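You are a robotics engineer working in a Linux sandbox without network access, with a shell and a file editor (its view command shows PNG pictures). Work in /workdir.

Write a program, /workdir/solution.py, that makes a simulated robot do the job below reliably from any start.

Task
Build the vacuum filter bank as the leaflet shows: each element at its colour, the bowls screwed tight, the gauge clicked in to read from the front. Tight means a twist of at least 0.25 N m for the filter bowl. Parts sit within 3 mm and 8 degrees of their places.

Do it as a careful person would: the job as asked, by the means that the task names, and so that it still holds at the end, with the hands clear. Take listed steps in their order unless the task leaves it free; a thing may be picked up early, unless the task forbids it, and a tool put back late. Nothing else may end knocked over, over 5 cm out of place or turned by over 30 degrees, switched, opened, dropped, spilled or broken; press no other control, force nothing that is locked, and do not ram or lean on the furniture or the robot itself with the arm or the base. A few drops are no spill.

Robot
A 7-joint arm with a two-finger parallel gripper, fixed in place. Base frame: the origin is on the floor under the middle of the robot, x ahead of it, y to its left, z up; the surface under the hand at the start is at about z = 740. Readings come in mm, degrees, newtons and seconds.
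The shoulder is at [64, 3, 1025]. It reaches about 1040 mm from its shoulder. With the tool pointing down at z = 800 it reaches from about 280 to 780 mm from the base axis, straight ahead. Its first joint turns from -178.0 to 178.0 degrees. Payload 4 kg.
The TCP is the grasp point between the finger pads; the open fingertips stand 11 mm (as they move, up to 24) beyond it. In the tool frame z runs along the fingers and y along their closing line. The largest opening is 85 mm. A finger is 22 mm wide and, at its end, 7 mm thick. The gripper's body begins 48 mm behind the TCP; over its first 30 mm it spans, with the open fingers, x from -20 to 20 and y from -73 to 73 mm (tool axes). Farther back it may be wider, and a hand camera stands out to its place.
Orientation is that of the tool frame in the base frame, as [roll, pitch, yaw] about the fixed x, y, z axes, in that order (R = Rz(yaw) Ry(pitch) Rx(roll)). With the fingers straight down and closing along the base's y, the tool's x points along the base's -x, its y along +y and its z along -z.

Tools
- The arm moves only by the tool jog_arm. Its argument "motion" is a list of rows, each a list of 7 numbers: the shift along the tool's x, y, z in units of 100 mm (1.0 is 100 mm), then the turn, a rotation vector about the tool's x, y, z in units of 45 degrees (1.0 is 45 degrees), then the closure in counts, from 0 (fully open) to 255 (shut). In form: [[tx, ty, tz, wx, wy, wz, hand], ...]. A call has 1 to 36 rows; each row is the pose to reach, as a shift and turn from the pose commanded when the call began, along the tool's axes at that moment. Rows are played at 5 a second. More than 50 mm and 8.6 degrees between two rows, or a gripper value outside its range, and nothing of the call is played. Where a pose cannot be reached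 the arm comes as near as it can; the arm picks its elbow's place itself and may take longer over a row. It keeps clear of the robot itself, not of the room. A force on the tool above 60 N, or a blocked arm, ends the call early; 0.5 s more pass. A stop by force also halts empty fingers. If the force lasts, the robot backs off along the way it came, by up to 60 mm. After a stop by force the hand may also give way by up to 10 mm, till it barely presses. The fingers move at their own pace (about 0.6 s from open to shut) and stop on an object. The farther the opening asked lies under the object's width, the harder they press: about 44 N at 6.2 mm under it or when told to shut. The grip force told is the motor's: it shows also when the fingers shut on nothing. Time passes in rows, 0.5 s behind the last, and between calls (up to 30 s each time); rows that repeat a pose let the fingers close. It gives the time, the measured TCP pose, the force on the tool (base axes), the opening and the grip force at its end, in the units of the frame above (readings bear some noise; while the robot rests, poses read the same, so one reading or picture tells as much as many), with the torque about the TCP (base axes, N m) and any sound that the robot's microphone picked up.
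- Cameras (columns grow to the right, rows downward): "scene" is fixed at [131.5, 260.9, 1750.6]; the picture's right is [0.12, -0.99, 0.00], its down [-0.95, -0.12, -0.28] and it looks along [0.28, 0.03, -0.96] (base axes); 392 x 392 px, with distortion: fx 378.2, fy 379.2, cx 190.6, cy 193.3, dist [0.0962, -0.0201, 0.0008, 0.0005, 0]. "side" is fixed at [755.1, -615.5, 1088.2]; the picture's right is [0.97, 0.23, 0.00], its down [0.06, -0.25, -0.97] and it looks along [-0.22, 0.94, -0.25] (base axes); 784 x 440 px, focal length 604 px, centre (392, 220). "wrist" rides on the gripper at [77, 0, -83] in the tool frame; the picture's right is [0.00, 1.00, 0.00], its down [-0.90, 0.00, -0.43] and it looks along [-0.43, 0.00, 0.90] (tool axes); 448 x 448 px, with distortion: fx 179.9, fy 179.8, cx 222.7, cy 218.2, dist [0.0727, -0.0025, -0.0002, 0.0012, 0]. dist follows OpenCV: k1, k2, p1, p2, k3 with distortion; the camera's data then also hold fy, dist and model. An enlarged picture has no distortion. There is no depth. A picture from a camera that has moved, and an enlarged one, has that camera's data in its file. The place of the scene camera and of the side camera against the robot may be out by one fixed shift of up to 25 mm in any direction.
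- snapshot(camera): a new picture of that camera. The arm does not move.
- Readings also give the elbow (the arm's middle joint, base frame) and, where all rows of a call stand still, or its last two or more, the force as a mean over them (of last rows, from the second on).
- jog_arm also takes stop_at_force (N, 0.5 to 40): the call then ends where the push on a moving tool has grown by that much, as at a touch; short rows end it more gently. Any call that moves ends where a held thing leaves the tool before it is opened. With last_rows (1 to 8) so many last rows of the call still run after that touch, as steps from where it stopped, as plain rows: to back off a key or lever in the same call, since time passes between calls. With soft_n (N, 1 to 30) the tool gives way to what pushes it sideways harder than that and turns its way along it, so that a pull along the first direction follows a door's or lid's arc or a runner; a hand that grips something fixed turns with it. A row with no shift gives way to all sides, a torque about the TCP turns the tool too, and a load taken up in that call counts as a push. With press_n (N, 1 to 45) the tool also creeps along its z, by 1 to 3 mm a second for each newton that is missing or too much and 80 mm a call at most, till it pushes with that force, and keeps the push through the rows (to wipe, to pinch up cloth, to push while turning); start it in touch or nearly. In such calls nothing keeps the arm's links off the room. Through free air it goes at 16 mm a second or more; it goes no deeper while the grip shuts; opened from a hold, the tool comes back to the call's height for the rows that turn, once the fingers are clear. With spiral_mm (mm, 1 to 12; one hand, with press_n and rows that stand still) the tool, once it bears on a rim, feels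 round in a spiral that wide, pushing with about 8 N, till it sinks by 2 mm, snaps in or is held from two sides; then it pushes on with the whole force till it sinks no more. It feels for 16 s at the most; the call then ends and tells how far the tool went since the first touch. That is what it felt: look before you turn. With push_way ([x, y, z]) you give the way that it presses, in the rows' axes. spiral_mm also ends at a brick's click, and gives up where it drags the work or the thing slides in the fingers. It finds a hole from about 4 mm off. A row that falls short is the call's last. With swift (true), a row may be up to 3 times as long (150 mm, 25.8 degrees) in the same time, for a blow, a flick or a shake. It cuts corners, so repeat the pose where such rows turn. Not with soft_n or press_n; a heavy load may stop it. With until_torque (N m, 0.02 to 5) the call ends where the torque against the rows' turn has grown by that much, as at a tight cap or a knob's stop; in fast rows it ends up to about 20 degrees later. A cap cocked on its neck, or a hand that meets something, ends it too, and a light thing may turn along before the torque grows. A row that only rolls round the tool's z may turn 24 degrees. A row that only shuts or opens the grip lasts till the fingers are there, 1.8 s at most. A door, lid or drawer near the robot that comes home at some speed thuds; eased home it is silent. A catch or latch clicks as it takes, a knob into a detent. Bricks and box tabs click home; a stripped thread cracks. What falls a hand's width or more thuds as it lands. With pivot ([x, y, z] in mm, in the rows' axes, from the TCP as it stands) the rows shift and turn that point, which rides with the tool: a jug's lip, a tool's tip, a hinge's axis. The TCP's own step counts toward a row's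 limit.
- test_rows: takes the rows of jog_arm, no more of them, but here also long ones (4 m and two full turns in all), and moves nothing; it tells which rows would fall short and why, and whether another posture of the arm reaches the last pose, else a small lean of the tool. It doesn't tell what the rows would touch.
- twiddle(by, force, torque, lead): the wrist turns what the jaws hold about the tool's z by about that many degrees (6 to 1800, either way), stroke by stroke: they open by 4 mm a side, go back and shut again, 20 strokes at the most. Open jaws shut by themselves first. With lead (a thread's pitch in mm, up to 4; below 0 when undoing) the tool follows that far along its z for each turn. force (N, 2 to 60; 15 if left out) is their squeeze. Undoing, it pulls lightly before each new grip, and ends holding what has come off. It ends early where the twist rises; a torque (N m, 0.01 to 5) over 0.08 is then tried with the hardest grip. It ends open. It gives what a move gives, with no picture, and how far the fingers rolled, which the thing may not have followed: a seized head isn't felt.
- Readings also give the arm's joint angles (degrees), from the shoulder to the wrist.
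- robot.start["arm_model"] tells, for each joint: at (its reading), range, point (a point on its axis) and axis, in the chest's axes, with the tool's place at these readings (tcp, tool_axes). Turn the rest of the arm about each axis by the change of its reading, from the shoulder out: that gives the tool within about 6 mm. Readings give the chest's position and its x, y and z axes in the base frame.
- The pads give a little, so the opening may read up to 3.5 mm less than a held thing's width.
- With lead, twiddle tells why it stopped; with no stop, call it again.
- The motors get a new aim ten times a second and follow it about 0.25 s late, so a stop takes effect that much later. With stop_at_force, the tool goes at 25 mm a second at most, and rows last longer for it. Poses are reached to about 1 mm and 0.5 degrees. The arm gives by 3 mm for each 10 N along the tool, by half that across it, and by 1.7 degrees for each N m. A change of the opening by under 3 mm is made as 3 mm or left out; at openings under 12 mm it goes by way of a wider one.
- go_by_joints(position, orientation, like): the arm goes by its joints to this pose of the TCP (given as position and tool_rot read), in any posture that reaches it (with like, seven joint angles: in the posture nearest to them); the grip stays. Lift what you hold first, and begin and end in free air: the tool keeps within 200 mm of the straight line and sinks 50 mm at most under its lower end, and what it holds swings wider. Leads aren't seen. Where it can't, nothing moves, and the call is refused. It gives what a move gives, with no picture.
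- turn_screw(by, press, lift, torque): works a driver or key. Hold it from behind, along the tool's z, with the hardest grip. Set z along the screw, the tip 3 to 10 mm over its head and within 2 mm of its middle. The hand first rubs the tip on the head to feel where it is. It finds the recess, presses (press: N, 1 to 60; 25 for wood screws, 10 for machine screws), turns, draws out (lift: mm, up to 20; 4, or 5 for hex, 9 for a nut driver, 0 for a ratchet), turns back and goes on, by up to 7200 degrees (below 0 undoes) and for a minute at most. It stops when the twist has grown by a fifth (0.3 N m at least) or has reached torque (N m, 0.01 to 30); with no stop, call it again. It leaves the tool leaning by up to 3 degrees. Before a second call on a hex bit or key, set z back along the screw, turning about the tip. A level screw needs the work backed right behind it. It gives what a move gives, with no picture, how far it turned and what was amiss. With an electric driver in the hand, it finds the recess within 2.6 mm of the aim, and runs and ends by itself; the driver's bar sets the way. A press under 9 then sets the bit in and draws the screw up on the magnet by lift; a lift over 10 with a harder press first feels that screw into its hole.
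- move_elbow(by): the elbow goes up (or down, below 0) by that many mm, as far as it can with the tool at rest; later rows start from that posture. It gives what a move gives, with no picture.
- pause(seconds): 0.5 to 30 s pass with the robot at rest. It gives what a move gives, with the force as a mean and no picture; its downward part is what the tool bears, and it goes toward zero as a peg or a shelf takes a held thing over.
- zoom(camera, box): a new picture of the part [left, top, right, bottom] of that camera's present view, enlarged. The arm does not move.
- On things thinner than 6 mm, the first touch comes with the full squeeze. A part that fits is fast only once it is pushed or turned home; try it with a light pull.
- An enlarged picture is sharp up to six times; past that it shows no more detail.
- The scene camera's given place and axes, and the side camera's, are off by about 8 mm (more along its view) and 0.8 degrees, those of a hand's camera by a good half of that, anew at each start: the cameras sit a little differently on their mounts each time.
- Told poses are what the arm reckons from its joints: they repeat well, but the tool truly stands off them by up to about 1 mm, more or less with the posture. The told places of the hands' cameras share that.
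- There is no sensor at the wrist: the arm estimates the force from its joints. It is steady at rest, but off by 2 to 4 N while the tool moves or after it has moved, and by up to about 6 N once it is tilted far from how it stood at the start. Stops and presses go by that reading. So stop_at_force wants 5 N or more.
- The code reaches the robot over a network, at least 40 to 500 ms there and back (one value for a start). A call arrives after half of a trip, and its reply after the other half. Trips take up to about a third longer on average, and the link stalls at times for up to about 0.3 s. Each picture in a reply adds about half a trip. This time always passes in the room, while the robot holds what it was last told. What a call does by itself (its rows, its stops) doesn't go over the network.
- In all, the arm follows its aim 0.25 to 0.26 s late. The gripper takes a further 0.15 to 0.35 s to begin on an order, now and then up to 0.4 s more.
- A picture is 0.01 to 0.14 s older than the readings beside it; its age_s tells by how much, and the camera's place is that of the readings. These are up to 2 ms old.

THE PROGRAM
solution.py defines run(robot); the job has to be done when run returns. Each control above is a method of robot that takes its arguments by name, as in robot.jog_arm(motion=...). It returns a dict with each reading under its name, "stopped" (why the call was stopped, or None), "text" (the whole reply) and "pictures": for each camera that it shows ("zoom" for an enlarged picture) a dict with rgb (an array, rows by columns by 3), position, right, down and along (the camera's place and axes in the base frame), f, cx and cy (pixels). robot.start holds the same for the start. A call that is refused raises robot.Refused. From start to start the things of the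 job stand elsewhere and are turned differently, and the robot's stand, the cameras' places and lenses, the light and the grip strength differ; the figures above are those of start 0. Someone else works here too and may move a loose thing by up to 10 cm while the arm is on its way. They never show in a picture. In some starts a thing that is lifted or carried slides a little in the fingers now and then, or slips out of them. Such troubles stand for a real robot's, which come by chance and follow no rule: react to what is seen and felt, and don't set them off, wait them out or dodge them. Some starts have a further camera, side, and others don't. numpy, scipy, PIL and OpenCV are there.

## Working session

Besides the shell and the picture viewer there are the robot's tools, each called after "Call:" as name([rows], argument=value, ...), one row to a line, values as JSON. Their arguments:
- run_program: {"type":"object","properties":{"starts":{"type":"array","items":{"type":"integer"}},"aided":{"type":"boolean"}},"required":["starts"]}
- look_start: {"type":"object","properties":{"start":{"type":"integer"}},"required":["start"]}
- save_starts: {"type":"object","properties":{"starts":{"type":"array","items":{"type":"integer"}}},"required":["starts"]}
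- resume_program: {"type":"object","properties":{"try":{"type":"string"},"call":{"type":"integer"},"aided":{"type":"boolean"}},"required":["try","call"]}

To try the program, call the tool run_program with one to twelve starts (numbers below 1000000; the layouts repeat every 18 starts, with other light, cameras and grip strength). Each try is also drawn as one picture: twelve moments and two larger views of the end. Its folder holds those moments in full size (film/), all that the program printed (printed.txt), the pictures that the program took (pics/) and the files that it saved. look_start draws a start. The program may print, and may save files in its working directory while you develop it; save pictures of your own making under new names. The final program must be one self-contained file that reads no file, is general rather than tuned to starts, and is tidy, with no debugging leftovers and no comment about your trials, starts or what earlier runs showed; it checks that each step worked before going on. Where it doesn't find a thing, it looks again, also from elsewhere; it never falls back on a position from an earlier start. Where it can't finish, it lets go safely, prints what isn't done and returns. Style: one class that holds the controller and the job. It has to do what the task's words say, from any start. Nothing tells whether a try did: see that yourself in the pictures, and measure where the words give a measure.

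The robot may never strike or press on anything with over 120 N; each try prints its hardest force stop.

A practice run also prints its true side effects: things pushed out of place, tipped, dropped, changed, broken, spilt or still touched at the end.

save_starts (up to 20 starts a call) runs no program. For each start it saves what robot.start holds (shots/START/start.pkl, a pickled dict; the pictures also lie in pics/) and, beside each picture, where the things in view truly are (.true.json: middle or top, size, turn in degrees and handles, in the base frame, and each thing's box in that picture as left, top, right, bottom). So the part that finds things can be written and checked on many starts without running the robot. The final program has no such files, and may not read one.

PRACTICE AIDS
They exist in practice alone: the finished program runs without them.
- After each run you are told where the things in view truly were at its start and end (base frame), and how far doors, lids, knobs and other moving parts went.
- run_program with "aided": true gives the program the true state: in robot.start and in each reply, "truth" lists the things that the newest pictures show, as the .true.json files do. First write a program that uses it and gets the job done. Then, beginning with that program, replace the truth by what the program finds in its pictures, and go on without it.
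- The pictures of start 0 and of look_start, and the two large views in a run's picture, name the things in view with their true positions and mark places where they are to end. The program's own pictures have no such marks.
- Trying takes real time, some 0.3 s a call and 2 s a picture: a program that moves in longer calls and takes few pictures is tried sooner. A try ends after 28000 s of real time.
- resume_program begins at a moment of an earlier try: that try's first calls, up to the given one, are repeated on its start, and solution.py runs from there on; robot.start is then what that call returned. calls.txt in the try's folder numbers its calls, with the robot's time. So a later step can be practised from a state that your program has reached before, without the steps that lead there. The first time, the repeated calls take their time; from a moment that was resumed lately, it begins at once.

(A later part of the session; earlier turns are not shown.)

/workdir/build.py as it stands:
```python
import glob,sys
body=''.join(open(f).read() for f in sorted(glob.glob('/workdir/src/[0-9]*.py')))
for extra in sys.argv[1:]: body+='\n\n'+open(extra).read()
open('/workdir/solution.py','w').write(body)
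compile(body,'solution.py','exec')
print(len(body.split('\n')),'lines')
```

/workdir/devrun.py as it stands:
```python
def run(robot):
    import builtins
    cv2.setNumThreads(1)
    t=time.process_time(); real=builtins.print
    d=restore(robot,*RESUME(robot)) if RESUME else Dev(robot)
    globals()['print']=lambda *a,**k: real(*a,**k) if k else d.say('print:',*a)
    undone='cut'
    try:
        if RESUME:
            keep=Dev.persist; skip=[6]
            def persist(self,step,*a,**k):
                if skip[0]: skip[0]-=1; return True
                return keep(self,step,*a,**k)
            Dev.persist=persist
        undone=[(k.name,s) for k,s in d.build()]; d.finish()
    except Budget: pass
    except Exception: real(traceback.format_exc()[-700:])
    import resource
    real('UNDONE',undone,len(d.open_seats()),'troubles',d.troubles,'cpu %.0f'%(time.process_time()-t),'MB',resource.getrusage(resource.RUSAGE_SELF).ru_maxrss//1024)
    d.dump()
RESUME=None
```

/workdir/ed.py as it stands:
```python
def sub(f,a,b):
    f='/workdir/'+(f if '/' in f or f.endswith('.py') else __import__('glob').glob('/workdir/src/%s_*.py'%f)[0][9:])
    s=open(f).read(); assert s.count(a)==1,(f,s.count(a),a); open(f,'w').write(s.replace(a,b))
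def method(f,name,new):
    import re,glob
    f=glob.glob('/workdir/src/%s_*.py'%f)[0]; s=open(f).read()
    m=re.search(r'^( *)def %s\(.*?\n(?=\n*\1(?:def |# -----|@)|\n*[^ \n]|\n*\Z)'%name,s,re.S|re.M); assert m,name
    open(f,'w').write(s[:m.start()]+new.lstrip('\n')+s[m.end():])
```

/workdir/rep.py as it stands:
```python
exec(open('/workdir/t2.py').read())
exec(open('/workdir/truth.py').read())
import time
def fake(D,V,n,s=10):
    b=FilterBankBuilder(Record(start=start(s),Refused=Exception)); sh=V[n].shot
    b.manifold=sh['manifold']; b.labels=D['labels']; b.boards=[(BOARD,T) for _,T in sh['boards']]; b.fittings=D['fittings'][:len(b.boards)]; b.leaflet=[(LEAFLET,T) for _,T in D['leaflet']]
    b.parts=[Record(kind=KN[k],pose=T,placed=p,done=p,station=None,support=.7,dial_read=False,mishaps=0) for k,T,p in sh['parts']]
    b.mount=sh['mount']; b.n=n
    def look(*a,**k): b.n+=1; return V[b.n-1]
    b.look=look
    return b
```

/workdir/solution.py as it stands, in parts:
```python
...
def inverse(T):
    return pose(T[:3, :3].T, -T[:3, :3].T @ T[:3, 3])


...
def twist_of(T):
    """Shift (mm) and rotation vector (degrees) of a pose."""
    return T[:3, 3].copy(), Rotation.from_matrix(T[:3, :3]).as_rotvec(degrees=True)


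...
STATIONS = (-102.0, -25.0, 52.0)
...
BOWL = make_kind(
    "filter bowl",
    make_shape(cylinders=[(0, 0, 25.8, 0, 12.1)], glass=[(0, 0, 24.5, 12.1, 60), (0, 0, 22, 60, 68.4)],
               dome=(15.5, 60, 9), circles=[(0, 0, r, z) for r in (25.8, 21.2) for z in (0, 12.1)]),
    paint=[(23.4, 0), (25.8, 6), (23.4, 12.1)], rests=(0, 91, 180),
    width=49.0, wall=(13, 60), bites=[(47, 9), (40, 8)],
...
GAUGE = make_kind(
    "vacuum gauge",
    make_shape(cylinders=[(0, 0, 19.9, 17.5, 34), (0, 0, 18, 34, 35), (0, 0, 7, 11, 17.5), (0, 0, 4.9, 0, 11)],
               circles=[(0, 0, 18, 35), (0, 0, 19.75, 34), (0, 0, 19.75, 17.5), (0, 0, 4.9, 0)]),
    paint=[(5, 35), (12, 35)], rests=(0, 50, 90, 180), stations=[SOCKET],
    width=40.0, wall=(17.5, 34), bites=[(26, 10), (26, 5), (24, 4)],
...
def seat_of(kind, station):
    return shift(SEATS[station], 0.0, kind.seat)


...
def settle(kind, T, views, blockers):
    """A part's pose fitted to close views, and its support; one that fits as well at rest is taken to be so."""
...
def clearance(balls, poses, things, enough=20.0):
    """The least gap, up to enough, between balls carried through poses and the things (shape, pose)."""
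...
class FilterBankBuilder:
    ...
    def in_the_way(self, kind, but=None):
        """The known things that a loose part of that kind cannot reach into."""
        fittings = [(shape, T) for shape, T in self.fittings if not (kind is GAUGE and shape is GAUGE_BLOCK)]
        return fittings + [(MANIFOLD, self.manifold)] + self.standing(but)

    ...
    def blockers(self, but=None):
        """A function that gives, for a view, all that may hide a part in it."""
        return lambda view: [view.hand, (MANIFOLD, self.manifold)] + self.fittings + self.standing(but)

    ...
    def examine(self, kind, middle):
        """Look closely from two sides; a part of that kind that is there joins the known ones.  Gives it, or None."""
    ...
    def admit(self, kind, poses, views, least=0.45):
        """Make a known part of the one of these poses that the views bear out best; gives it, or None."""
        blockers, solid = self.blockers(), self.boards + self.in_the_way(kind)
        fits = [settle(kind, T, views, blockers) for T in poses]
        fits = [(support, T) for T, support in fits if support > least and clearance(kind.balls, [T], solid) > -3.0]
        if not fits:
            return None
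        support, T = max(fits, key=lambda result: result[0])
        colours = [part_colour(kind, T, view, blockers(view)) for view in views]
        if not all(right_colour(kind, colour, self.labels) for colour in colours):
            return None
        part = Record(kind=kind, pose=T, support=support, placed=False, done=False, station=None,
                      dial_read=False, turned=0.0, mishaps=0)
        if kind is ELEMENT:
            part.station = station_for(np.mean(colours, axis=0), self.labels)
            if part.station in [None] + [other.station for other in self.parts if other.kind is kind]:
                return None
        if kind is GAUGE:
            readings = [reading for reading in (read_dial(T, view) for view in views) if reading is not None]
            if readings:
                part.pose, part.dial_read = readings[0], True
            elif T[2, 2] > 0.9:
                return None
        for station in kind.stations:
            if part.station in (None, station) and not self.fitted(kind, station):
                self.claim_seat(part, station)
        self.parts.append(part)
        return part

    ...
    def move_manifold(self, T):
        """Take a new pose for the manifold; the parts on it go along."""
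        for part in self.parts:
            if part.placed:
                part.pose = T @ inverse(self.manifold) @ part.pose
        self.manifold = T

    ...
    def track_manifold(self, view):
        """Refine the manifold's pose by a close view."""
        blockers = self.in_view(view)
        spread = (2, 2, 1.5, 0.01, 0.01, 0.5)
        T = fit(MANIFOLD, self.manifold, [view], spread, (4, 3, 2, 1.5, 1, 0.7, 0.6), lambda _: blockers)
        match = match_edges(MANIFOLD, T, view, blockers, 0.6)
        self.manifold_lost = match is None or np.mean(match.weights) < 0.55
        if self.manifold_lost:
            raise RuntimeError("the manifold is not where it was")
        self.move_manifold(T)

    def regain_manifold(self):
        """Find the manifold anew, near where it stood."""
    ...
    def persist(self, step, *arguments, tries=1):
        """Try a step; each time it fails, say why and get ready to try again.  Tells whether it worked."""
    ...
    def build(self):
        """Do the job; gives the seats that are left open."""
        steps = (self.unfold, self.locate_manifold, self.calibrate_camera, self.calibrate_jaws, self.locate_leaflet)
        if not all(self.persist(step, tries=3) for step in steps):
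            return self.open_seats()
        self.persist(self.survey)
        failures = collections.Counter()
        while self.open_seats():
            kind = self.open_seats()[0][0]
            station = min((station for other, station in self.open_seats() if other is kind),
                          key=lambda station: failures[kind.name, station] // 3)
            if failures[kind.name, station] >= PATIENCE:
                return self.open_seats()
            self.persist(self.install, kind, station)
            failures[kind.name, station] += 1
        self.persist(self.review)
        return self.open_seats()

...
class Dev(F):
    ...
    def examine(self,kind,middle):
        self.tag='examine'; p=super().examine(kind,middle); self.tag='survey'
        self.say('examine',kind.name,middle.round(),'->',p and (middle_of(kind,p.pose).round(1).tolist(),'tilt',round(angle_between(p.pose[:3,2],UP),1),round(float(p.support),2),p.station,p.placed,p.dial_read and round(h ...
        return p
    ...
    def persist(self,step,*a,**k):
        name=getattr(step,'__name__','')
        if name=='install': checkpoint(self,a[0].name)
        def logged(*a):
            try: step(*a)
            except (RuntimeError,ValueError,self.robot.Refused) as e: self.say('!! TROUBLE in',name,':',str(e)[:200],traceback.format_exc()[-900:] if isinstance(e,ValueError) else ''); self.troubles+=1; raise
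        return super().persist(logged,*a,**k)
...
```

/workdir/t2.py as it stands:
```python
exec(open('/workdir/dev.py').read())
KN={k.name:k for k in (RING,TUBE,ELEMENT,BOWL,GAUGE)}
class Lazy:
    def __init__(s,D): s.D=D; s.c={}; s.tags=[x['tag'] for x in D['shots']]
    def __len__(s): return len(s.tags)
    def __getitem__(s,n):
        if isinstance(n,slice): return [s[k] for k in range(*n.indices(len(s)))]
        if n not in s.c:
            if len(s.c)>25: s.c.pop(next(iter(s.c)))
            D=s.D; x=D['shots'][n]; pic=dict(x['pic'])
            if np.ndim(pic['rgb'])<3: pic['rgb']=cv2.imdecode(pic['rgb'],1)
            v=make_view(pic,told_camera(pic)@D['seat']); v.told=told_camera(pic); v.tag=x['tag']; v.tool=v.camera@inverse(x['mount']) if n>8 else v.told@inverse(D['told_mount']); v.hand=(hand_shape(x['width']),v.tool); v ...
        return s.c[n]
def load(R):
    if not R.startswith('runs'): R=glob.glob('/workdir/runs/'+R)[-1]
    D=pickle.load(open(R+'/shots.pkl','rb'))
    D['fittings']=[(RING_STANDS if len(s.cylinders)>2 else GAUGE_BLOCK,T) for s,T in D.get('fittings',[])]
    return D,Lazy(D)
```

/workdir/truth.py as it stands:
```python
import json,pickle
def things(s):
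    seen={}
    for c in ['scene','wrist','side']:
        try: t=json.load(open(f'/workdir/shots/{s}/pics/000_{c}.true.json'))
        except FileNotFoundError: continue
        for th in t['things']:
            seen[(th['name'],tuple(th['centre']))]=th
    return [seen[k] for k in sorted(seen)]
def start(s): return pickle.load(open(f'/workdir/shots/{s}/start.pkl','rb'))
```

```bash
cd /workdir && ./lg 053_start66 1130 1162 170 | grep -v "   q "; echo ...; ./lg 053_start66 1430 1890 170 | grep -v "   q \|track \|print:" | tail -32; echo; ./lg 053_start83 1085 1270 230 | grep -v "print:"
```

```text
[1131 c432 #110] confirm 0.89 [0.0, 0.1, -0.0]
[1140 c436 #111] ref moved 0.71 [-0.6, 0.57, 0.13] w 39.6 29.4
[1146 c439 #112] hold 0.71 foot moved [-0.0, 0.02, -0.07] y 0.1 swing [0.0, -0.0, -0.1] w 39.6 29.5
[1146 c439 #112] track 0.93 [0.3, 0.5, 0.0] [0.0, -0.0, 0.1]
[1148 c441 #113] hold 0.74 foot moved [-0.0, 0.02, -0.25] y 0.11 swing [0.0, -0.0, -3.5] w 39.6 30.2
[1148 c441 #113] track 0.89 [0.5, -0.0, -0.4] [0.0, -0.0, -0.0]
[1151 c443 #114] hold 0.71 foot moved [-0.0, 0.01, 0.04] y 0.12 swing [-0.0, 0.0, 0.2] w 39.6 30.1
[1151 c443 #114] track 0.9 [0.0, -0.2, -0.1] [-0.0, -0.0, -0.0]
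[1157 c446 #114] forget vacuum gauge
[1157 c446 #114] !! TROUBLE in install : INJECTED drop 
[1161 c449 #114] == install vacuum gauge 3
...
[1730 c569 #171] grip vacuum gauge at [514. 219. 825.] stance [25, 507, 810, 28, 15, -64] lean 150 w 40.0 False 0.2s
[1737 c571 #172] confirm 0.48 [-1.2, 1.1, -0.0]
[1745 c575 #173] ref moved 0.43 [-0.61, 0.17, 0.52] w 39.6 29.9
[1748 c576 #173] set_down vacuum gauge
[1756 c579 #174] hold 0.32 foot moved [-0.0, 0.02, -2.25] y 0.15 swing [-0.0, 0.0, 0.0] w 39.6 30.4
[1769 c584 #174] forget vacuum gauge
[1778 c588 #176] examine vacuum gauge [580. 148. 768.] -> ([584.2, 170.2, 767.8], 'tilt', 91.8, 0.75, None, False, 22.9)
[1778 c588 #176] grip vacuum gauge at [577. 186. 768.] stance [16, 553, 778, 31, 5, -82] lean 60 w 40.0 False 0.2s
[1787 c590 #177] confirm 0.86 [-0.2, 0.1, 0.0]
[1796 c594 #178] ref moved 0.77 [0.32, -0.47, -0.26] w 39.2 29.7
[1799 c595 #178] set_down vacuum gauge
[1807 c598 #179] hold 0.68 foot moved [-0.0, 0.03, 0.18] y 0.14 swing [0.4, -0.0, -0.2] w 39.2 29.9
[1816 c601 #179]    ! [593.9, 150.5, 780.7] F [0.8, 2.0, 2.2] w 39.2 stopped in row 12: TOUCH
[1820 c603 #179] forget vacuum gauge
[1828 c607 #181] examine vacuum gauge [589. 160. 766.] -> ([588.3, 159.9, 765.5], 'tilt', 0.0, 0.81, None, False, -103.2)
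[1828 c607 #181] grip vacuum gauge at [588. 160. 748.] stance [17, 552, 787, 0, 0, 24] lean 0 w 40.0 True 0.8s
[1835 c609 #182] confirm 0.89 [0.2, -0.1, -0.0]
[1844 c613 #183] ref moved 0.67 [-0.45, -0.14, -0.02] w 40.0 29.9
[1851 c616 #184] hold 0.63 foot moved [-0.0, 0.13, -0.24] y 0.02 swing [0.0, -0.0, 2.3] w 40.0 29.7
[1853 c618 #185] hold 0.62 foot moved [0.0, 0.03, 0.06] y 0.05 swing [-0.0, 0.0, -0.4] w 40.0 30.1
[1860 c621 #185]    ! [512.8, 219.3, 813.0] F [0.6, 5.0, 2.9] w 40.0 stopped in row 12: TOUCH
[1860 c621 #185] lower vacuum gauge calls 3 at [0.3, 0.2, -2.2]
[1876 c628 #185]    ! [515.3, 219.5, 831.8] F [-1.8, 1.4, 24.1] w 30.8 heard: snap
[1878 c631 #186] measure vacuum gauge 3 True 0.75 [-0.0, -0.1, 1.5] [-0.3, -0.2, 0.0]
[1882 c633 #187] measure filter bowl 0 True 0.7 [0.1, -0.1, -1.5] [-0.1, 0.3, -0.0]
[1882 c633 #187] verify filter bowl True
[1883 c635 #188] measure filter bowl 1 True 0.68 [-0.0, -0.1, -1.6] [0.1, 0.2, -0.0]
[1883 c635 #188] verify filter bowl True
[1886 c637 #189] measure filter bowl 2 True 0.57 [0.0, -0.1, -0.4] [-0.2, 0.0, -0.0]
[1886 c637 #189] verify filter bowl True
[1887 c639 #190] measure vacuum gauge 3 True 0.76 [-0.0, -0.0, 0.2] [-0.4, -0.0, 0.0]
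[1887 c639 #190] verify vacuum gauge True

[1178 c400 #96]    ! [481.1, -52.2, 831.3] F [0.1, -1.4, -0.3] w 48.5 stopped in row 5: the torque grew by the amount asked; the commanded pose is now the measured one
[1182 c403 #96]    ! [481.1, -52.3, 831.4] F [-0.5, 0.7, 0.3] w 48.5 stopped in row 3: the torque grew by the amount asked; the commanded pose is now the measured one
[1182 c403 #96] screwed True 1232
[1187 c405 #96] == install vacuum gauge 3
[1187 c405 #96] grip vacuum gauge at [ 391. -300.  752.] stance [-42, 446, 790, 0, 0, -7] lean 0 w 40.0 True 0.7s
[1191 c407 #97] confirm 0.85 [0.1, 0.9, -0.0]
[1201 c411 #98] ref moved 0.69 [0.4, 0.26, 0.04] w 39.6 36.0
[1209 c414 #99] hold 0.62 foot moved [-0.0, 0.01, -0.03] y 0.07 swing [-0.0, 0.0, 0.4] w 39.6 35.1
[1209 c414 #99] !! TROUBLE in install : the manifold is not where it was 
[1212 c415 #99] == install vacuum gauge 3
[1232 c419 #101] track 0.9 [0.0, -0.0, -0.4] [0.0, -0.0, -0.0]
[1236 c421 #102] hold 0.61 foot moved [-0.0, 0.01, -0.13] y 0.08 swing [-0.0, 0.0, 0.1] w 39.6 35.5
[1236 c421 #102] track 0.92 [-0.6, 2.7, 0.1] [-0.0, -0.0, 0.1]
[1239 c423 #103] hold 0.63 foot moved [-0.0, 0.02, 0.07] y 0.1 swing [-0.0, -0.0, -0.0] w 39.6 35.9
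[1239 c423 #103] track 0.86 [0.1, 0.4, 0.1] [-0.0, -0.0, -0.0]
[1247 c426 #103]    ! [480.2, -116.5, 813.1] F [0.4, 0.8, 2.4] w 39.6 stopped in row 10: TOUCH
[1247 c426 #103] lower vacuum gauge calls 3 at [0.3, -0.4, -3.2]
[1251 c427 #103]    ! [480.9, -116.1, 811.2] F [-3.1, 2.1, 20.1] w 39.6 heard: snap
[1257 c431 #104] track 0.91 [0.3, -0.4, 0.0] [-0.0, 0.0, -0.0]
[1257 c431 #104] measure vacuum gauge 3 True 0.84 [-0.1, -0.0, 1.3] [-0.8, -1.2, 0.0]
[1262 c432 #104]    q [-44, 50, -99, 117, 57, 75, -60] [13, 358, 941, 0, -8, 1]
[1262 c433 #105] track 0.64 [-0.1, -1.3, -0.1] [0.0, -0.0, -0.1]
[1262 c433 #105] measure filter bowl 0 False 0.28 [0.1, 0.2, 2.8] [-0.6, 0.3, 0.0]
[1265 c434 #105]    q [-65, 73, -106, 115, 55, 73, -39] [4, 359, 922, 26, -6, 10]
[1265 c435 #106] !! TROUBLE in review : the manifold is not where it was 
[1268 c436 #106]    q [-65, 65, -115, 105, 45, 82, -37] [4, 358, 1020, 26, -6, 10]
```

```bash
cd /workdir && ./lg 053_start83 1040 1183 200 | grep -v "print:\|   q " | cut -c1-200; cat show.py | head -20; python3 show.py 053_start83 2 99 102 105 106
```

```text
[1041 c358 #93] == install filter bowl 2
[1041 c358 #93] grip filter bowl at [ 494. -213.  748.] stance [-26, 483, 807, 0, 0, 7] lean 0 w 49.0 True 0.1s
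[1045 c360 #94] confirm 0.65 [-0.4, 0.9, -0.0]
[1056 c364 #95] ref moved 0.55 [-0.23, 0.04, 0.09] w 49.2 35.5
[1066 c367 #96] hold 0.52 foot moved [-0.0, -0.11, 0.05] y 0.28 swing [0.0, -0.0, 0.0] w 49.2 35.8
[1066 c367 #96] track 0.82 [-0.3, -1.0, -0.6] [-0.0, 0.0, 0.5]
[1076 c370 #96]    ! [478.0, -55.6, 840.4] F [0.6, -0.7, 2.0] w 49.2 stopped in row 7: TOUCH
[1076 c370 #96] lower filter bowl calls 3 at [-0.0, -0.7, -5.6]
[1178 c400 #96]    ! [481.1, -52.2, 831.3] F [0.1, -1.4, -0.3] w 48.5 stopped in row 5: the torque grew by the amount asked; the commanded pose is now the measured one
[1182 c403 #96]    ! [481.1, -52.3, 831.4] F [-0.5, 0.7, 0.3] w 48.5 stopped in row 3: the torque grew by the amount asked; the commanded pose is now the measured one
[1182 c403 #96] screwed True 1232
# show.py RUN cols n n n...   overlays what was known at the next shot
exec(open('/workdir/t2.py').read())
D,V=load(sys.argv[1]); ims=[]
for a in sys.argv[3:]:
    n=int(a.rstrip('r')); v=V[n]; s=V[min(n+1,len(V)-1)].shot; items=[]
    if not a.endswith('r'):
        items=[(KN[k].shape,T) for k,T,_ in s['parts']]+D.get('leaflet',[])
        if s['manifold'] is not None: items.append((MANIFOLD,s['manifold']))
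    im=overlay(v,items,1); cv2.putText(im,'%d %s'%(n,v.tag),(4,16),0,0.55,(255,255,0),2); ims.append(im)
save('/workdir/v/a.png',ims,int(sys.argv[2]))
```

View /workdir/v/a.png

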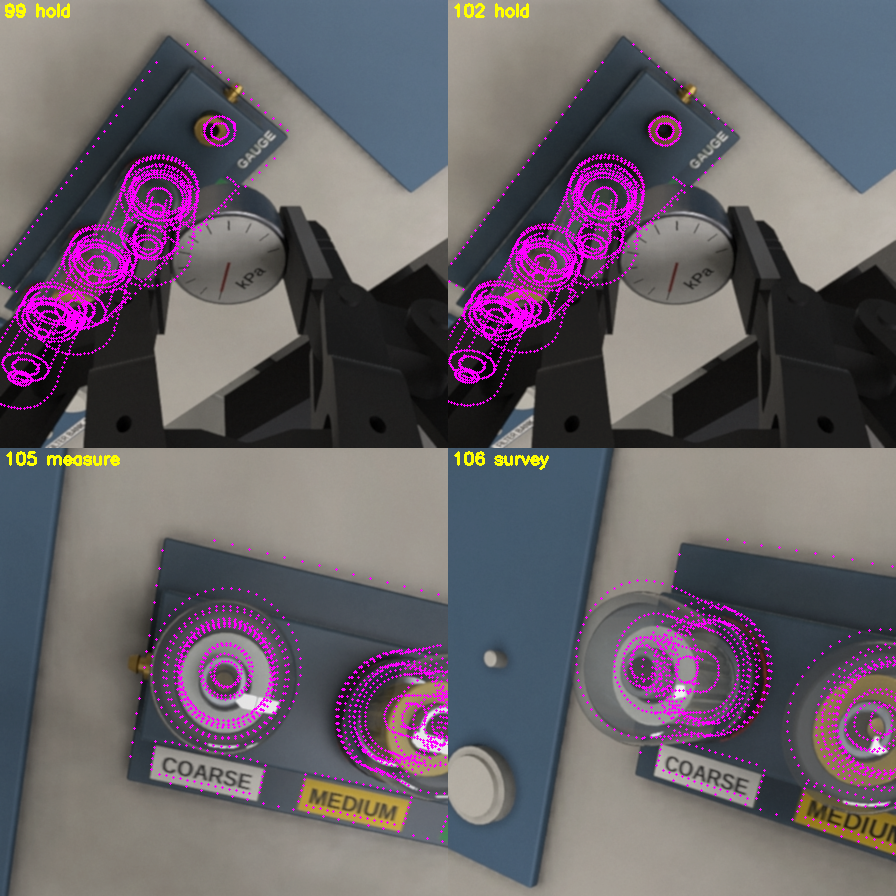

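```bash
cd /workdir && awk '/install filter bowl 2/{f=1} f' runs/053_start83/log.txt | grep "twist by" | cut -c1-175; echo; awk '/install filter bowl 1/{f=1} /install filter bowl 2/{f=0} f' runs/053_start91/log.txt | grep "twist by" | cut -c1-175
```

```text
[1090 c375 #96] twist by 280 step 8 -> 280.1 False T0 0.17 p [477.7, -55.7, 838.6] rot [-179.7, 0.2, -147.5] F [-1.5, -2.6, 11.6] T [-0.26, 0.25, 0.13] w 49.2 36.2 q [-27, 34,
[1110 c381 #96] twist by 280 step 8 -> 279.9 False T0 0.19 p [476.4, -56.3, 832.9] rot [180.0, -0.3, -147.7] F [0.7, -5.7, 10.9] T [-0.09, 0.42, 0.11] w 48.8 35.6 q [-23, 34, 
[1129 c387 #96] twist by 280 step 8 -> 280.0 False T0 0.10 p [475.0, -57.3, 831.8] rot [-179.7, 0.0, -147.7] F [-2.6, -9.8, 11.3] T [-0.09, 0.08, -0.02] w 49.2 35.5 q [-22, 33
[1144 c392 #96] twist by 140 step 8 -> 140.1 False T0 0.02 p [482.2, -55.9, 832.3] rot [-179.9, -0.3, -7.6] F [5.3, -10.2, 10.1] T [0.18, -0.27, 0.08] w 48.5 35.8 q [-49, 57, 
[1152 c393 #96] twist by 100 step 3 -> 100.4 False T0 0.08 p [475.9, -58.5, 831.1] rot [180.0, -0.3, -108.0] F [-0.4, -15.8, 6.5] T [-0.17, 0.0, -0.06] w 48.5 35.8 q [-38, 41,
[1156 c394 #96] twist by 40 step 3 -> 39.3 False T0 -0.06 p [473.8, -56.3, 830.9] rot [-180.0, -0.3, -147.3] F [-5.5, -13.1, 7.0] T [-0.12, 0.05, -0.09] w 48.5 35.7 q [-30, 36
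[1175 c399 #96] twist by 100 step 3 -> 100.0 False T0 0.01 p [480.9, -51.8, 831.3] rot [-179.7, -0.1, 33.1] F [-3.9, -8.7, 8.0] T [-0.18, -0.14, -0.01] w 48.5 35.6 q [-50, 70,
[1178 c400 #96] twist by 100 step 3 -> 11.8 True T0 -0.01 p [481.1, -52.2, 831.3] rot [-179.7, 0.0, 21.3] F [0.1, -1.4, -0.3] T [-0.12, 0.01, 0.19] w 48.5 35.4 q [-50, 68, -86
[1182 c403 #96] twist by 100 step 3 -> 1.8 True T0 0.11 p [481.1, -52.3, 831.4] rot [-179.7, 0.0, 19.6] F [-0.5, 0.7, 0.3] T [-0.03, 0.1, -0.45] w 48.5 36.0 q [-50, 68, -85, 1

[ 911 c342 #97] twist by 280 step 8 -> 279.7 False T0 0.18 p [471.1, -161.4, 839.7] rot [179.8, 0.1, -161.2] F [-0.4, 0.4, 9.4] T [0.22, 0.13, 0.16] w 49.2 43.0 q [-45, 38, -3
[ 929 c348 #97] twist by 280 step 8 -> 279.9 False T0 0.04 p [471.6, -161.0, 834.5] rot [-179.9, 0.2, -161.5] F [1.6, 1.1, 7.8] T [0.48, -0.4, 0.11] w 49.2 43.4 q [-48, 40, -4
[ 947 c354 #97] twist by 280 step 8 -> 279.7 False T0 0.07 p [472.0, -161.1, 833.2] rot [-180.0, 0.3, -161.4] F [5.6, 2.2, 4.8] T [0.34, -0.22, -0.07] w 48.8 42.7 q [-41, 37, 
[ 961 c359 #97] twist by 141 step 8 -> 140.2 False T0 0.04 p [469.5, -161.2, 832.5] rot [-180.0, 0.0, -22.1] F [3.0, 7.7, 6.5] T [-0.01, 0.0, 0.04] w 49.2 42.2 q [-60, 53, -66
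[ 971 c360 #97] twist by 100 step 3 -> 99.9 False T0 0.04 p [471.1, -160.7, 831.7] rot [-179.6, 0.0, -122.0] F [5.1, 5.8, 10.1] T [0.11, -0.43, 0.18] w 48.8 42.3 q [-46, 40, -
[ 975 c361 #97] twist by 40 step 3 -> 40.1 False T0 0.18 p [471.6, -161.2, 831.4] rot [-179.7, 0.2, -162.1] F [4.6, 3.6, 7.5] T [-0.03, -0.43, -0.1] w 48.8 42.6 q [-38, 36, -2
[ 992 c366 #97] twist by 100 step 3 -> 99.6 False T0 -0.06 p [469.0, -162.2, 831.6] rot [-180.0, 0.0, 18.7] F [5.6, 6.1, 8.7] T [0.24, -0.15, -0.06] w 49.2 43.2 q [-62, 60, -7
[ 994 c367 #97] twist by 100 step 3 -> 11.0 True T0 -0.06 p [468.9, -161.9, 831.5] rot [180.0, 0.0, 7.7] F [0.5, -0.4, 1.3] T [0.39, -0.09, -0.21] w 49.2 42.9 q [-62, 58, -72,
[ 998 c370 #97] twist by 100 step 3 -> 1.9 True T0 -0.19 p [468.8, -161.9, 831.6] rot [-179.9, -0.1, 6.3] F [-1.2, -1.3, 1.2] T [0.19, -0.36, -0.29] w 49.2 42.5 q [-62, 57, -7
```

```bash
cd /workdir && sed -n 368,394p runs/053_start83/calls.txt | tr '\n' ';'; echo; echo; sed -n 325,338p runs/053_start83/calls.txt | tr '\n' ';'; echo;  grep "lower filter bowl" runs/053_start83/log.txt runs/053_start91/log.txt; sed -n 335,345p runs/053_start91/calls.txt | tr '\n' ';'; echo; for s in 82 83 91 88 89; do grep "twist by" runs/053_start$s/log.txt | awk '{for(i=1;i<=NF;i++){if($i=="p")p=i; if($i=="F")f=i; if($i=="by")b=i}; printf "%s:%s%s%s|%s%s  ", $(b+5),$(p+1),$(p+2),$(p+3),$(f+1),$(f+2); if ($(b+6)=="True" && $(b+5)<11 && last=="True") printf "\n"; last=$(b+6)}' | tr -d '[]'; echo; done
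```

```text
368 1069.0 s jog_arm;369 1073.4 s jog_arm;370 1075.8 s jog_arm;371 1077.4 s jog_arm;372 1079.0 s jog_arm;373 1080.6 s jog_arm;374 1085.7 s jog_arm;375 1089.7 s jog_arm;376 1091.8 s jog_arm;377 1095.2 s jog_arm;378 1098.4 s jog_arm;379 1100.1 s jog_arm;380 1105.2 s jog_arm;381 1109.6 s jog_arm;382 1111.7 s jog_arm;383 1114.9 s jog_arm;384 1118.2 s jog_arm;385 1119.8 s jog_arm;386 1125.1 s jog_arm;387 1129.1 s jog_arm;388 1131.2 s jog_arm;389 1134.3 s jog_arm;390 1137.6 s jog_arm;391 1139.3 s jog_arm;392 1143.8 s jog_arm;393 1151.5 s jog_arm;394 1156.3 s jog_arm;

325 937.0 s zoom;326 939.9 s jog_arm;327 944.4 s jog_arm;328 946.7 s jog_arm;329 948.3 s jog_arm;330 951.5 s jog_arm;331 954.8 s jog_arm;332 956.5 s jog_arm;333 962.0 s jog_arm;334 966.0 s jog_arm;335 968.1 s jog_arm;336 971.5 s jog_arm;337 974.8 s jog_arm;338 976.6 s jog_arm;
runs/053_start83/log.txt:[ 820 c286 #90] lower filter bowl calls 3 at [0.1, -0.6, -5.3]
runs/053_start83/log.txt:[ 947 c328 #93] lower filter bowl calls 3 at [0.0, -0.4, -5.2]
runs/053_start83/log.txt:[1076 c370 #96] lower filter bowl calls 3 at [-0.0, -0.7, -5.6]
runs/053_start91/log.txt:[ 770 c292 #94] lower filter bowl calls 3 at [-0.4, 0.0, -5.2]
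runs/053_start91/log.txt:[ 893 c336 #97] lower filter bowl calls 3 at [-0.5, -0.3, -5.2]
runs/053_start91/log.txt:[1032 c384 #100] lower filter bowl calls 3 at [0.0, 0.1, -5.5]
335 890.4 s jog_arm;336 892.8 s jog_arm;337 894.2 s jog_arm;338 897.3 s jog_arm;339 900.2 s jog_arm;340 901.6 s jog_arm;341 906.4 s jog_arm;342 911.4 s jog_arm;343 913.0 s jog_arm;344 916.0 s jog_arm;345 919.1 s jog_arm;
280.0:456.5,8.8,840.0|-4.8,-0.1,  280.1:457.0,8.8,835.1|-3.4,1.8,  279.8:456.8,9.0,833.4|-4.2,2.2,  139.8:455.9,9.0,832.5|-4.6,-1.9,  99.8:456.7,9.0,831.6|-4.1,-0.4,  14.3:456.8,9.1,831.1|0.0,0.6,  5.5:455.8,9.5,835.1|0.1,0.4,  
280.1:449.7,-68.1,839.7|-2.6,0.6,  280.2:449.9,-67.7,834.2|-1.0,2.5,  280.0:449.6,-68.0,832.5|-1.5,3.1,  139.6:449.5,-67.8,832.9|-3.8,-0.9,  99.7:449.9,-67.6,832.0|-3.0,1.8,  6.2:449.9,-67.6,832.0|-0.4,1.3,  1.3:449.8,-67.7,832.1|-1.0,2.5,  
279.8:442.6,-144.2,839.8|-3.8,2.2,  279.6:442.9,-144.3,834.8|-6.1,1.9,  279.7:443.3,-144.1,833.2|-4.4,3.1,  140.8:441.9,-143.8,832.1|-6.2,0.1,  99.8:443.1,-143.7,831.4|-5.1,3.5,  6.5:443.1,-143.8,831.3|-0.4,0.5,  1.4:443.1,-143.8,831.3|1.3,0.2,  

279.6:478.3,99.6,840.2|-0.1,-1.2,  279.8:477.8,99.0,834.6|-0.6,-0.3,  279.7:477.6,98.8,832.4|0.0,-5.2,  140.6:477.2,98.1,832.5|-4.7,0.7,  100.0:477.4,98.2,831.8|-0.2,-3.8,  6.6:477.0,98.3,831.8|-1.2,-0.2,  6.0:476.4,98.6,832.1|-0.8,0.2,  
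279.9:477.6,22.0,840.6|-2.0,-3.1,  280.0:477.0,21.6,834.1|-2.7,-2.6,  280.1:476.7,21.3,832.3|-2.3,-3.3,  139.7:477.7,21.2,832.3|-1.2,-2.7,  100.1:476.8,20.3,831.2|1.5,-5.3,  9.5:476.5,20.4,831.1|0.4,1.0,  2.4:476.3,20.6,831.2|0.1,2.5,  
280.1:477.7,-55.7,838.6|-1.5,-2.6,  279.9:476.4,-56.3,832.9|0.7,-5.7,  280.0:475.0,-57.3,831.8|-2.6,-9.8,  140.1:482.2,-55.9,832.3|5.3,-10.2,  100.4:475.9,-58.5,831.1|-0.4,-15.8,  39.3:473.8,-56.3,830.9|-5.5,-13.1,  100.0:480.9,-51.8,831.3|-3.9,-8.7,  11.8:481.1,-52.2,831.3|0.1,-1.4,  1.8:481.1,-52.3,831.4|-0.5,0.7,  

280.2:487.7,-86.2,839.4|-0.8,1.1,  279.8:487.1,-85.9,834.9|1.6,0.8,  279.7:487.1,-86.2,832.7|3.5,5.7,  139.8:485.5,-86.5,832.7|3.0,6.5,  100.3:486.0,-86.2,831.5|0.8,4.9,  13.7:485.6,-86.1,831.2|-4.4,-0.6,  6.1:486.0,-89.2,835.3|0.9,0.3,  
279.7:471.1,-161.4,839.7|-0.4,0.4,  279.9:471.6,-161.0,834.5|1.6,1.1,  279.7:472.0,-161.1,833.2|5.6,2.2,  140.2:469.5,-161.2,832.5|3.0,7.7,  99.9:471.1,-160.7,831.7|5.1,5.8,  40.1:471.6,-161.2,831.4|4.6,3.6,  99.6:469.0,-162.2,831.6|5.6,6.1,  11.0:468.9,-161.9,831.5|0.5,-0.4,  1.9:468.8,-161.9,831.6|-1.2,-1.3,  
280.1:455.8,-237.3,840.2|-1.0,-1.5,  279.7:456.0,-237.3,834.9|1.2,-1.0,  280.2:456.0,-237.4,832.7|2.0,-0.4,  139.9:457.2,-237.8,831.8|4.9,-1.6,  99.8:455.5,-238.1,831.1|1.0,-3.9,  9.3:455.5,-237.8,831.0|2.4,-0.4,  1.3:456.1,-237.4,831.1|0.0,2.3,  

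279.9:474.4,-24.6,840.4|-2.1,1.4,  279.8:475.2,-24.5,836.1|-2.2,0.5,  279.8:475.3,-24.6,834.3|-3.5,0.1,  140.5:475.7,-25.0,832.9|-3.1,-0.8,  99.7:475.2,-25.2,832.1|-5.0,-0.2,  4.3:475.2,-25.1,832.1|-3.6,1.7,  3.9:475.1,-25.1,832.1|-0.8,2.9,  
279.6:472.5,-102.0,840.5|-4.4,0.1,  280.3:472.6,-101.9,835.5|-5.5,-0.6,  279.8:472.3,-102.1,834.5|-6.4,-0.5,  140.4:473.0,-102.2,833.6|-7.1,-4.3,  100.0:472.5,-102.0,832.7|-5.4,-2.8,  19.2:475.1,-98.5,832.5|-1.4,0.6,  1.0:472.9,-102.3,835.5|-1.1,-1.1,  
280.2:470.7,-178.8,840.5|-4.1,1.4,  279.9:470.7,-178.9,835.5|-5.0,1.1,  141.2:471.1,-179.0,834.9|-0.8,1.7,  99.8:471.1,-178.6,834.2|-2.2,2.5,  39.0:471.1,-178.5,834.0|-1.7,0.9,  140.0:470.8,-178.9,833.2|-2.6,0.5,  99.7:470.9,-178.7,832.4|-4.9,1.4,  13.2:471.5,-178.1,832.2|-3.4,2.9,  4.2:470.5,-178.4,835.5|0.3,0.1,  

223.0:439.7,51.0,839.7|1.2,0.6,  56.7:440.1,50.8,839.6|-2.1,-1.7,  279.7:439.4,49.9,833.9|-0.7,-0.7,  279.9:439.8,50.6,832.2|-2.5,1.8,  140.5:439.2,50.3,832.7|-3.1,-0.8,  99.7:439.9,51.1,831.5|-0.2,2.8,  9.3:439.2,51.0,831.5|-3.7,-0.6,  1.4:437.6,51.0,831.7|-2.3,1.3,  
279.7:444.1,-26.3,839.2|-0.3,-1.7,  116.6:443.8,-26.5,835.7|0.1,-0.2,  100.0:443.9,-26.4,835.3|-2.1,-1.4,  63.4:443.8,-26.5,835.0|-1.6,-0.7,  280.0:443.9,-26.7,832.7|-1.6,-0.5,  140.0:443.8,-26.4,831.5|2.9,0.7,  100.2:443.6,-26.6,830.7|1.3,0.6,  9.2:443.5,-26.6,830.6|2.2,0.4,  1.8:443.4,-26.5,830.7|0.5,-1.5,  
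280.0:451.1,-103.4,838.2|0.1,0.4,  280.0:450.5,-103.3,833.3|-0.5,-0.3,  279.7:450.6,-103.5,832.0|-2.0,2.0,  140.1:451.3,-103.6,830.8|0.9,-0.9,  100.3:450.7,-103.8,830.0|0.0,-0.1,  5.0:450.6,-103.8,829.9|1.2,1.0,  2.9:450.6,-103.8,829.9|0.3,-0.3,  
```

```bash
cd /workdir && grep "seat \|jaws" runs/053_start83/log.txt | cut -c1-200; grep "track " runs/053_start83/log.txt | awk '{sub(/.*#/,"#"); print}' | tr -d ',' | awk '{printf "%s %s %s %s %s|%s;  ",$1,$3,$4,$5,$6,$9}'; echo; for s in 49 82 84 85 86 87 88 89 90 91; do grep "track " runs/053_start$s/log.txt | tr -d ',[]' | awk -v s=$s '{n=NF; d=sqrt($(n-5)^2+$(n-4)^2); if(d>m)m=d; t+=d*d; c++; if(lo==""||$(n-6)<lo)lo=$(n-6)} END{printf "%s max %.1f rms %.2f minsupport %s\n",s,m,sqrt(t/c),lo}'; done; sed -n 383,390p runs/049_start65/calls.txt | tr '\n' ';'
```

```text
[ 100 c18 #7] seat [-7.8, -1.7, 2.4] [-0.6, -0.4, 1.0] manifold [479.2, -2.6, 739.8] [0.2, 0.1, -90.5]
[ 115 c20 #8] jaws -1.71
#43] 0.79 [-0.7 -1.3 1.0]|0.3];  #44] 0.81 [0.1 0.4 -0.6]|-0.1];  #45] 0.84 [-0.3 -0.2 -0.5]|-0.1];  #46] 0.86 [0.3 -2.1 0.4]|0.1];  #49] 0.81 [2.8 3.3 0.1]|-0.2];  #50] 0.8 [0.5 -0.2 -0.3]|-0.0];  #51] 0.85 [-0.4 -0.7 -0.3]|0.0];  #54] 0.87 [-0.0 0.9 0.3]|0.3];  #55] 0.87 [0.0 -0.6 -0.0]|-0.0];  #56] 0.86 [0.0 -0.2 0.2]|-0.1];  #57] 0.85 [-0.3 0.2 -0.6]|-0.2];  #60] 0.83 [-1.3 -0.7 0.1]|-0.0];  #61] 0.82 [0.2 0.3 0.6]|0.0];  #62] 0.88 [-0.1 -0.3 -0.1]|-0.0];  #65] 0.84 [-0.0 1.2 0.1]|0.0];  #66] 0.81 [0.6 0.2 -0.1]|-0.0];  #67] 0.85 [-0.2 -0.2 -0.0]|0.0];  #70] 0.88 [-0.1 -0.5 -1.0]|0.0];  #71] 0.82 [0.4 -0.5 0.5]|-0.0];  #72] 0.83 [-0.2 0.2 0.1]|0.0];  #75] 0.89 [-0.9 -0.6 0.2]|-0.1];  #77] 0.84 [0.4 0.5 0.1]|0.1];  #80] 0.87 [0.1 0.6 0.2]|-0.1];  #82] 0.87 [0.3 0.4 0.1]|0.0];  #85] 0.86 [-0.4 -0.5 -1.1]|-0.0];  #87] 0.78 [0.5 -0.4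 0.1]|0.0];  #90] 0.89 [-0.6 -0.6 0.2]|-0.1];  #93] 0.87 [0.3 0.0 0.2]|0.5];  #96] 0.82 [-0.3 -1.0 -0.6]|0.5];  #101] 0.9 [0.0 -0.0 -0.4]|-0.0];  #102] 0.92 [-0.6 2.7 0.1]|0.1];  #103] 0.86 [0.1 0.4 0.1]|-0.0];  #104] 0.91 [0.3 -0.4 0.0]|-0.0];  #105] 0.64 [-0.1 -1.3 -0.1]|-0.1];  
49 max 0.8 rms 0.39 minsupport 0.8
82 max 1.8 rms 0.48 minsupport 0.78
84 max 2.9 rms 0.82 minsupport 0.77
85 max 1.3 rms 0.58 minsupport 0.88
86 max 1.5 rms 0.58 minsupport 0.8
87 max 1.2 rms 0.41 minsupport 0.73
88 max 1.4 rms 0.45 minsupport 0.8
89 max 1.7 rms 0.52 minsupport 0.71
90 max 2.3 rms 0.56 minsupport 0.76
91 max 2.1 rms 0.70 minsupport 0.78
383 1039.1 s jog_arm;384 1043.3 s jog_arm;385 1045.6 s jog_arm;386 1047.2 s jog_arm;387 1048.7 s jog_arm;388 1050.3 s jog_arm;389 1055.8 s jog_arm;390 1059.8 s jog_arm;
```

```bash
cd /workdir && cp solution.py /tmp/sol_053.py && cat > /tmp/e4.py <<'EOF'
exec(open('/workdir/ed.py').read())
sub('75','''        blockers, solid = self.blockers(), self.boards + self.in_the_way(kind)
        fits = [settle(kind, T, views, blockers) for T in poses]
        fits = [(support, T) for T, support in fits if support > least and clearance(kind.balls, [T], solid) > -3.0]
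''','''        blockers, solid = self.blockers(), self.boards + self.in_the_way(kind)
        overlap = 6.0 if kind is GAUGE else 3.0  # the gauge's stem may be in the socket
        fits = [settle(kind, T, views, blockers) for T in poses]
        fits = [(support, T) for T, support in fits if support > least and clearance(kind.balls, [T], solid) > -overlap]
''')
sub('90','''        for part in self.parts:
            if part.kind in (BOWL, GAUGE) and part.done:
''','''        if self.manifold_lost:
            self.regain_manifold()
        for part in self.parts:
            if part.kind in (BOWL, GAUGE) and part.done:
''')
sub('90','self.persist(self.review)','self.persist(self.review, tries=3)')
EOF
python3 /tmp/e4.py; python3 build.py; cat > /tmp/r1.py <<'EOF'
exec(open('/workdir/rep.py').read())
D,V=load('053_start66')
for n in (115,118,127,170):
    b=fake(D,V,n)
    for p in b.parts:
        if p.placed: p.station=int(np.argmin(np.abs(np.array(STATIONS)-(inverse(b.manifold)@p.pose)[0,3])))
    p=b.examine(GAUGE,np.array([514.,218.,790.]))
    print(n,V[n].tag,p and (P:=inverse(b.manifold@seat_of(GAUGE,3))@p.pose,)[0][:3,3].round(1),p and (twist_of(P)[1].round(1),p.support,p.placed,p.dial_read))
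EOF
python3 /tmp/r1.py; grep -n "examine vac" runs/053_start66/log.txt | cut -c1-150 | tail -12
```

```text
2157 lines
115 examine [0. 0. 0.] (array([0., 0., 0.]), 0.7986093086825259, True, True)
118 examine [0. 0. 0.] (array([0., 0., 0.]), 0.8113504860162657, True, True)
127 examine [0. 0. 0.] (array([0., 0., 0.]), 0.8116159852022492, True, True)
170 examine [0. 0. 0.] (array([0., 0., 0.]), 0.7993477337217261, True, True)
235:[1427 c505 #141] examine vacuum gauge [224. 402. 767.] -> None
236:[1496 c517 #147] examine vacuum gauge [581. -30. 769.] -> None
237:[1504 c521 #149] examine vacuum gauge [556.  -6. 769.] -> None
238:[1522 c525 #151] examine vacuum gauge [204. 400. 766.] -> None
239:[1539 c529 #153] examine vacuum gauge [148. 454. 765.] -> None
240:[1586 c539 #158] examine vacuum gauge [ 83. 528. 764.] -> None
247:[1665 c555 #165] examine vacuum gauge [544. 205. 756.] -> None
250:[1689 c561 #167] examine vacuum gauge [ 59. 344. 755.] -> None
251:[1714 c565 #169] examine vacuum gauge [209. 408. 768.] -> None
252:[1730 c569 #171] examine vacuum gauge [512. 220. 790.] -> ([513.4, 219.3, 807.5], 'tilt', 178.1, 0.6, None, False, False)
260:[1778 c588 #176] examine vacuum gauge [580. 148. 768.] -> ([584.2, 170.2, 767.8], 'tilt', 91.8, 0.75, None, False, 22.9)
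268:[1828 c607 #181] examine vacuum gauge [589. 160. 766.] -> ([588.3, 159.9, 765.5], 'tilt', 0.0, 0.81, None, False, -103.2)
```

```bash
cd /workdir && grep -h -B4 -A4 "blocked" runs/049_start76/log.txt | cut -c1-330; grep -l "blocked" runs/0[345]*/log.txt; grep -c "" /dev/null; cat runs/049_start76/printed.txt | head; grep -h "stance\|   q " runs/053_*/log.txt | grep "   q " | tr -d '[],' | awk '{n=NF; if($(n-4)<300) print $(n-5),$(n-4),$(n-3)}' | sort -k2 -n | head -20 | tr '\n' ';'
```

```text
[  69 c22 #9] leaflet 0.5541307497883396 [(array([628., 480.]), -36)]
[  69 c22 #9] survey begins {} None
[  93 c32 #14] examine seal ring [ 89. 592. 760.] -> ([89.3, 592.0, 760.5], 'tilt', 0.0, 0.86, None, False, False)
[ 102 c36 #16] examine seal ring [150. 532. 760.] -> ([149.5, 532.2, 760.5], 'tilt', 0.0, 0.9, None, False, False)
[ 110 c39 #17]    ! [144.6, 410.5, 888.3] F [0.1, -0.9, -0.1] w 39.7 stopped in row 10: the arm was blocked (arm near the robot's body); the commanded pose is now the measured one
[ 110 c39 #17] !! TROUBLE in examine : a move ended early (stopped in row 10: the arm was blocked (arm near the robot's body); the commanded pose is now the measured one) 
[ 110 c39 #17] print: trouble: a move ended early (stopped in row 10: the arm was blocked (arm near the robot's body); the commanded pose is now the measured one)
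[ 118 c44 #19] examine seal ring [210. 472. 760.] -> ([209.7, 472.1, 760.5], 'tilt', 0.0, 0.9, None, False, False)
[ 128 c48 #21] examine core tube [200. 623. 771.] -> ([200.6, 622.3, 773.0], 'tilt', 0.0, 0.98, None, False, False)
[ 139 c52 #23] examine core tube [340. 547. 775.] -> None
[ 151 c56 #25] examine filter element [273. 610. 769.] -> ([273.3, 610.5, 769.0], 'tilt', 0.0, 0.79, 2, False, False)
runs/040_start9/log.txt
runs/049_start76/log.txt
0
UNDONE [] 0 troubles 2 cpu 192 MB 158
33 193 881;19 194 884;20 199 881;-19 267 881;79 280 858;81 285 871;25 287 856;73 291 871;
```

```bash
cd /workdir
python3 build.py devlog.py devrun.py && python3 -c "import solution" && cp solution.py /tmp/sol_054.py
```

```text
2299 lines
```

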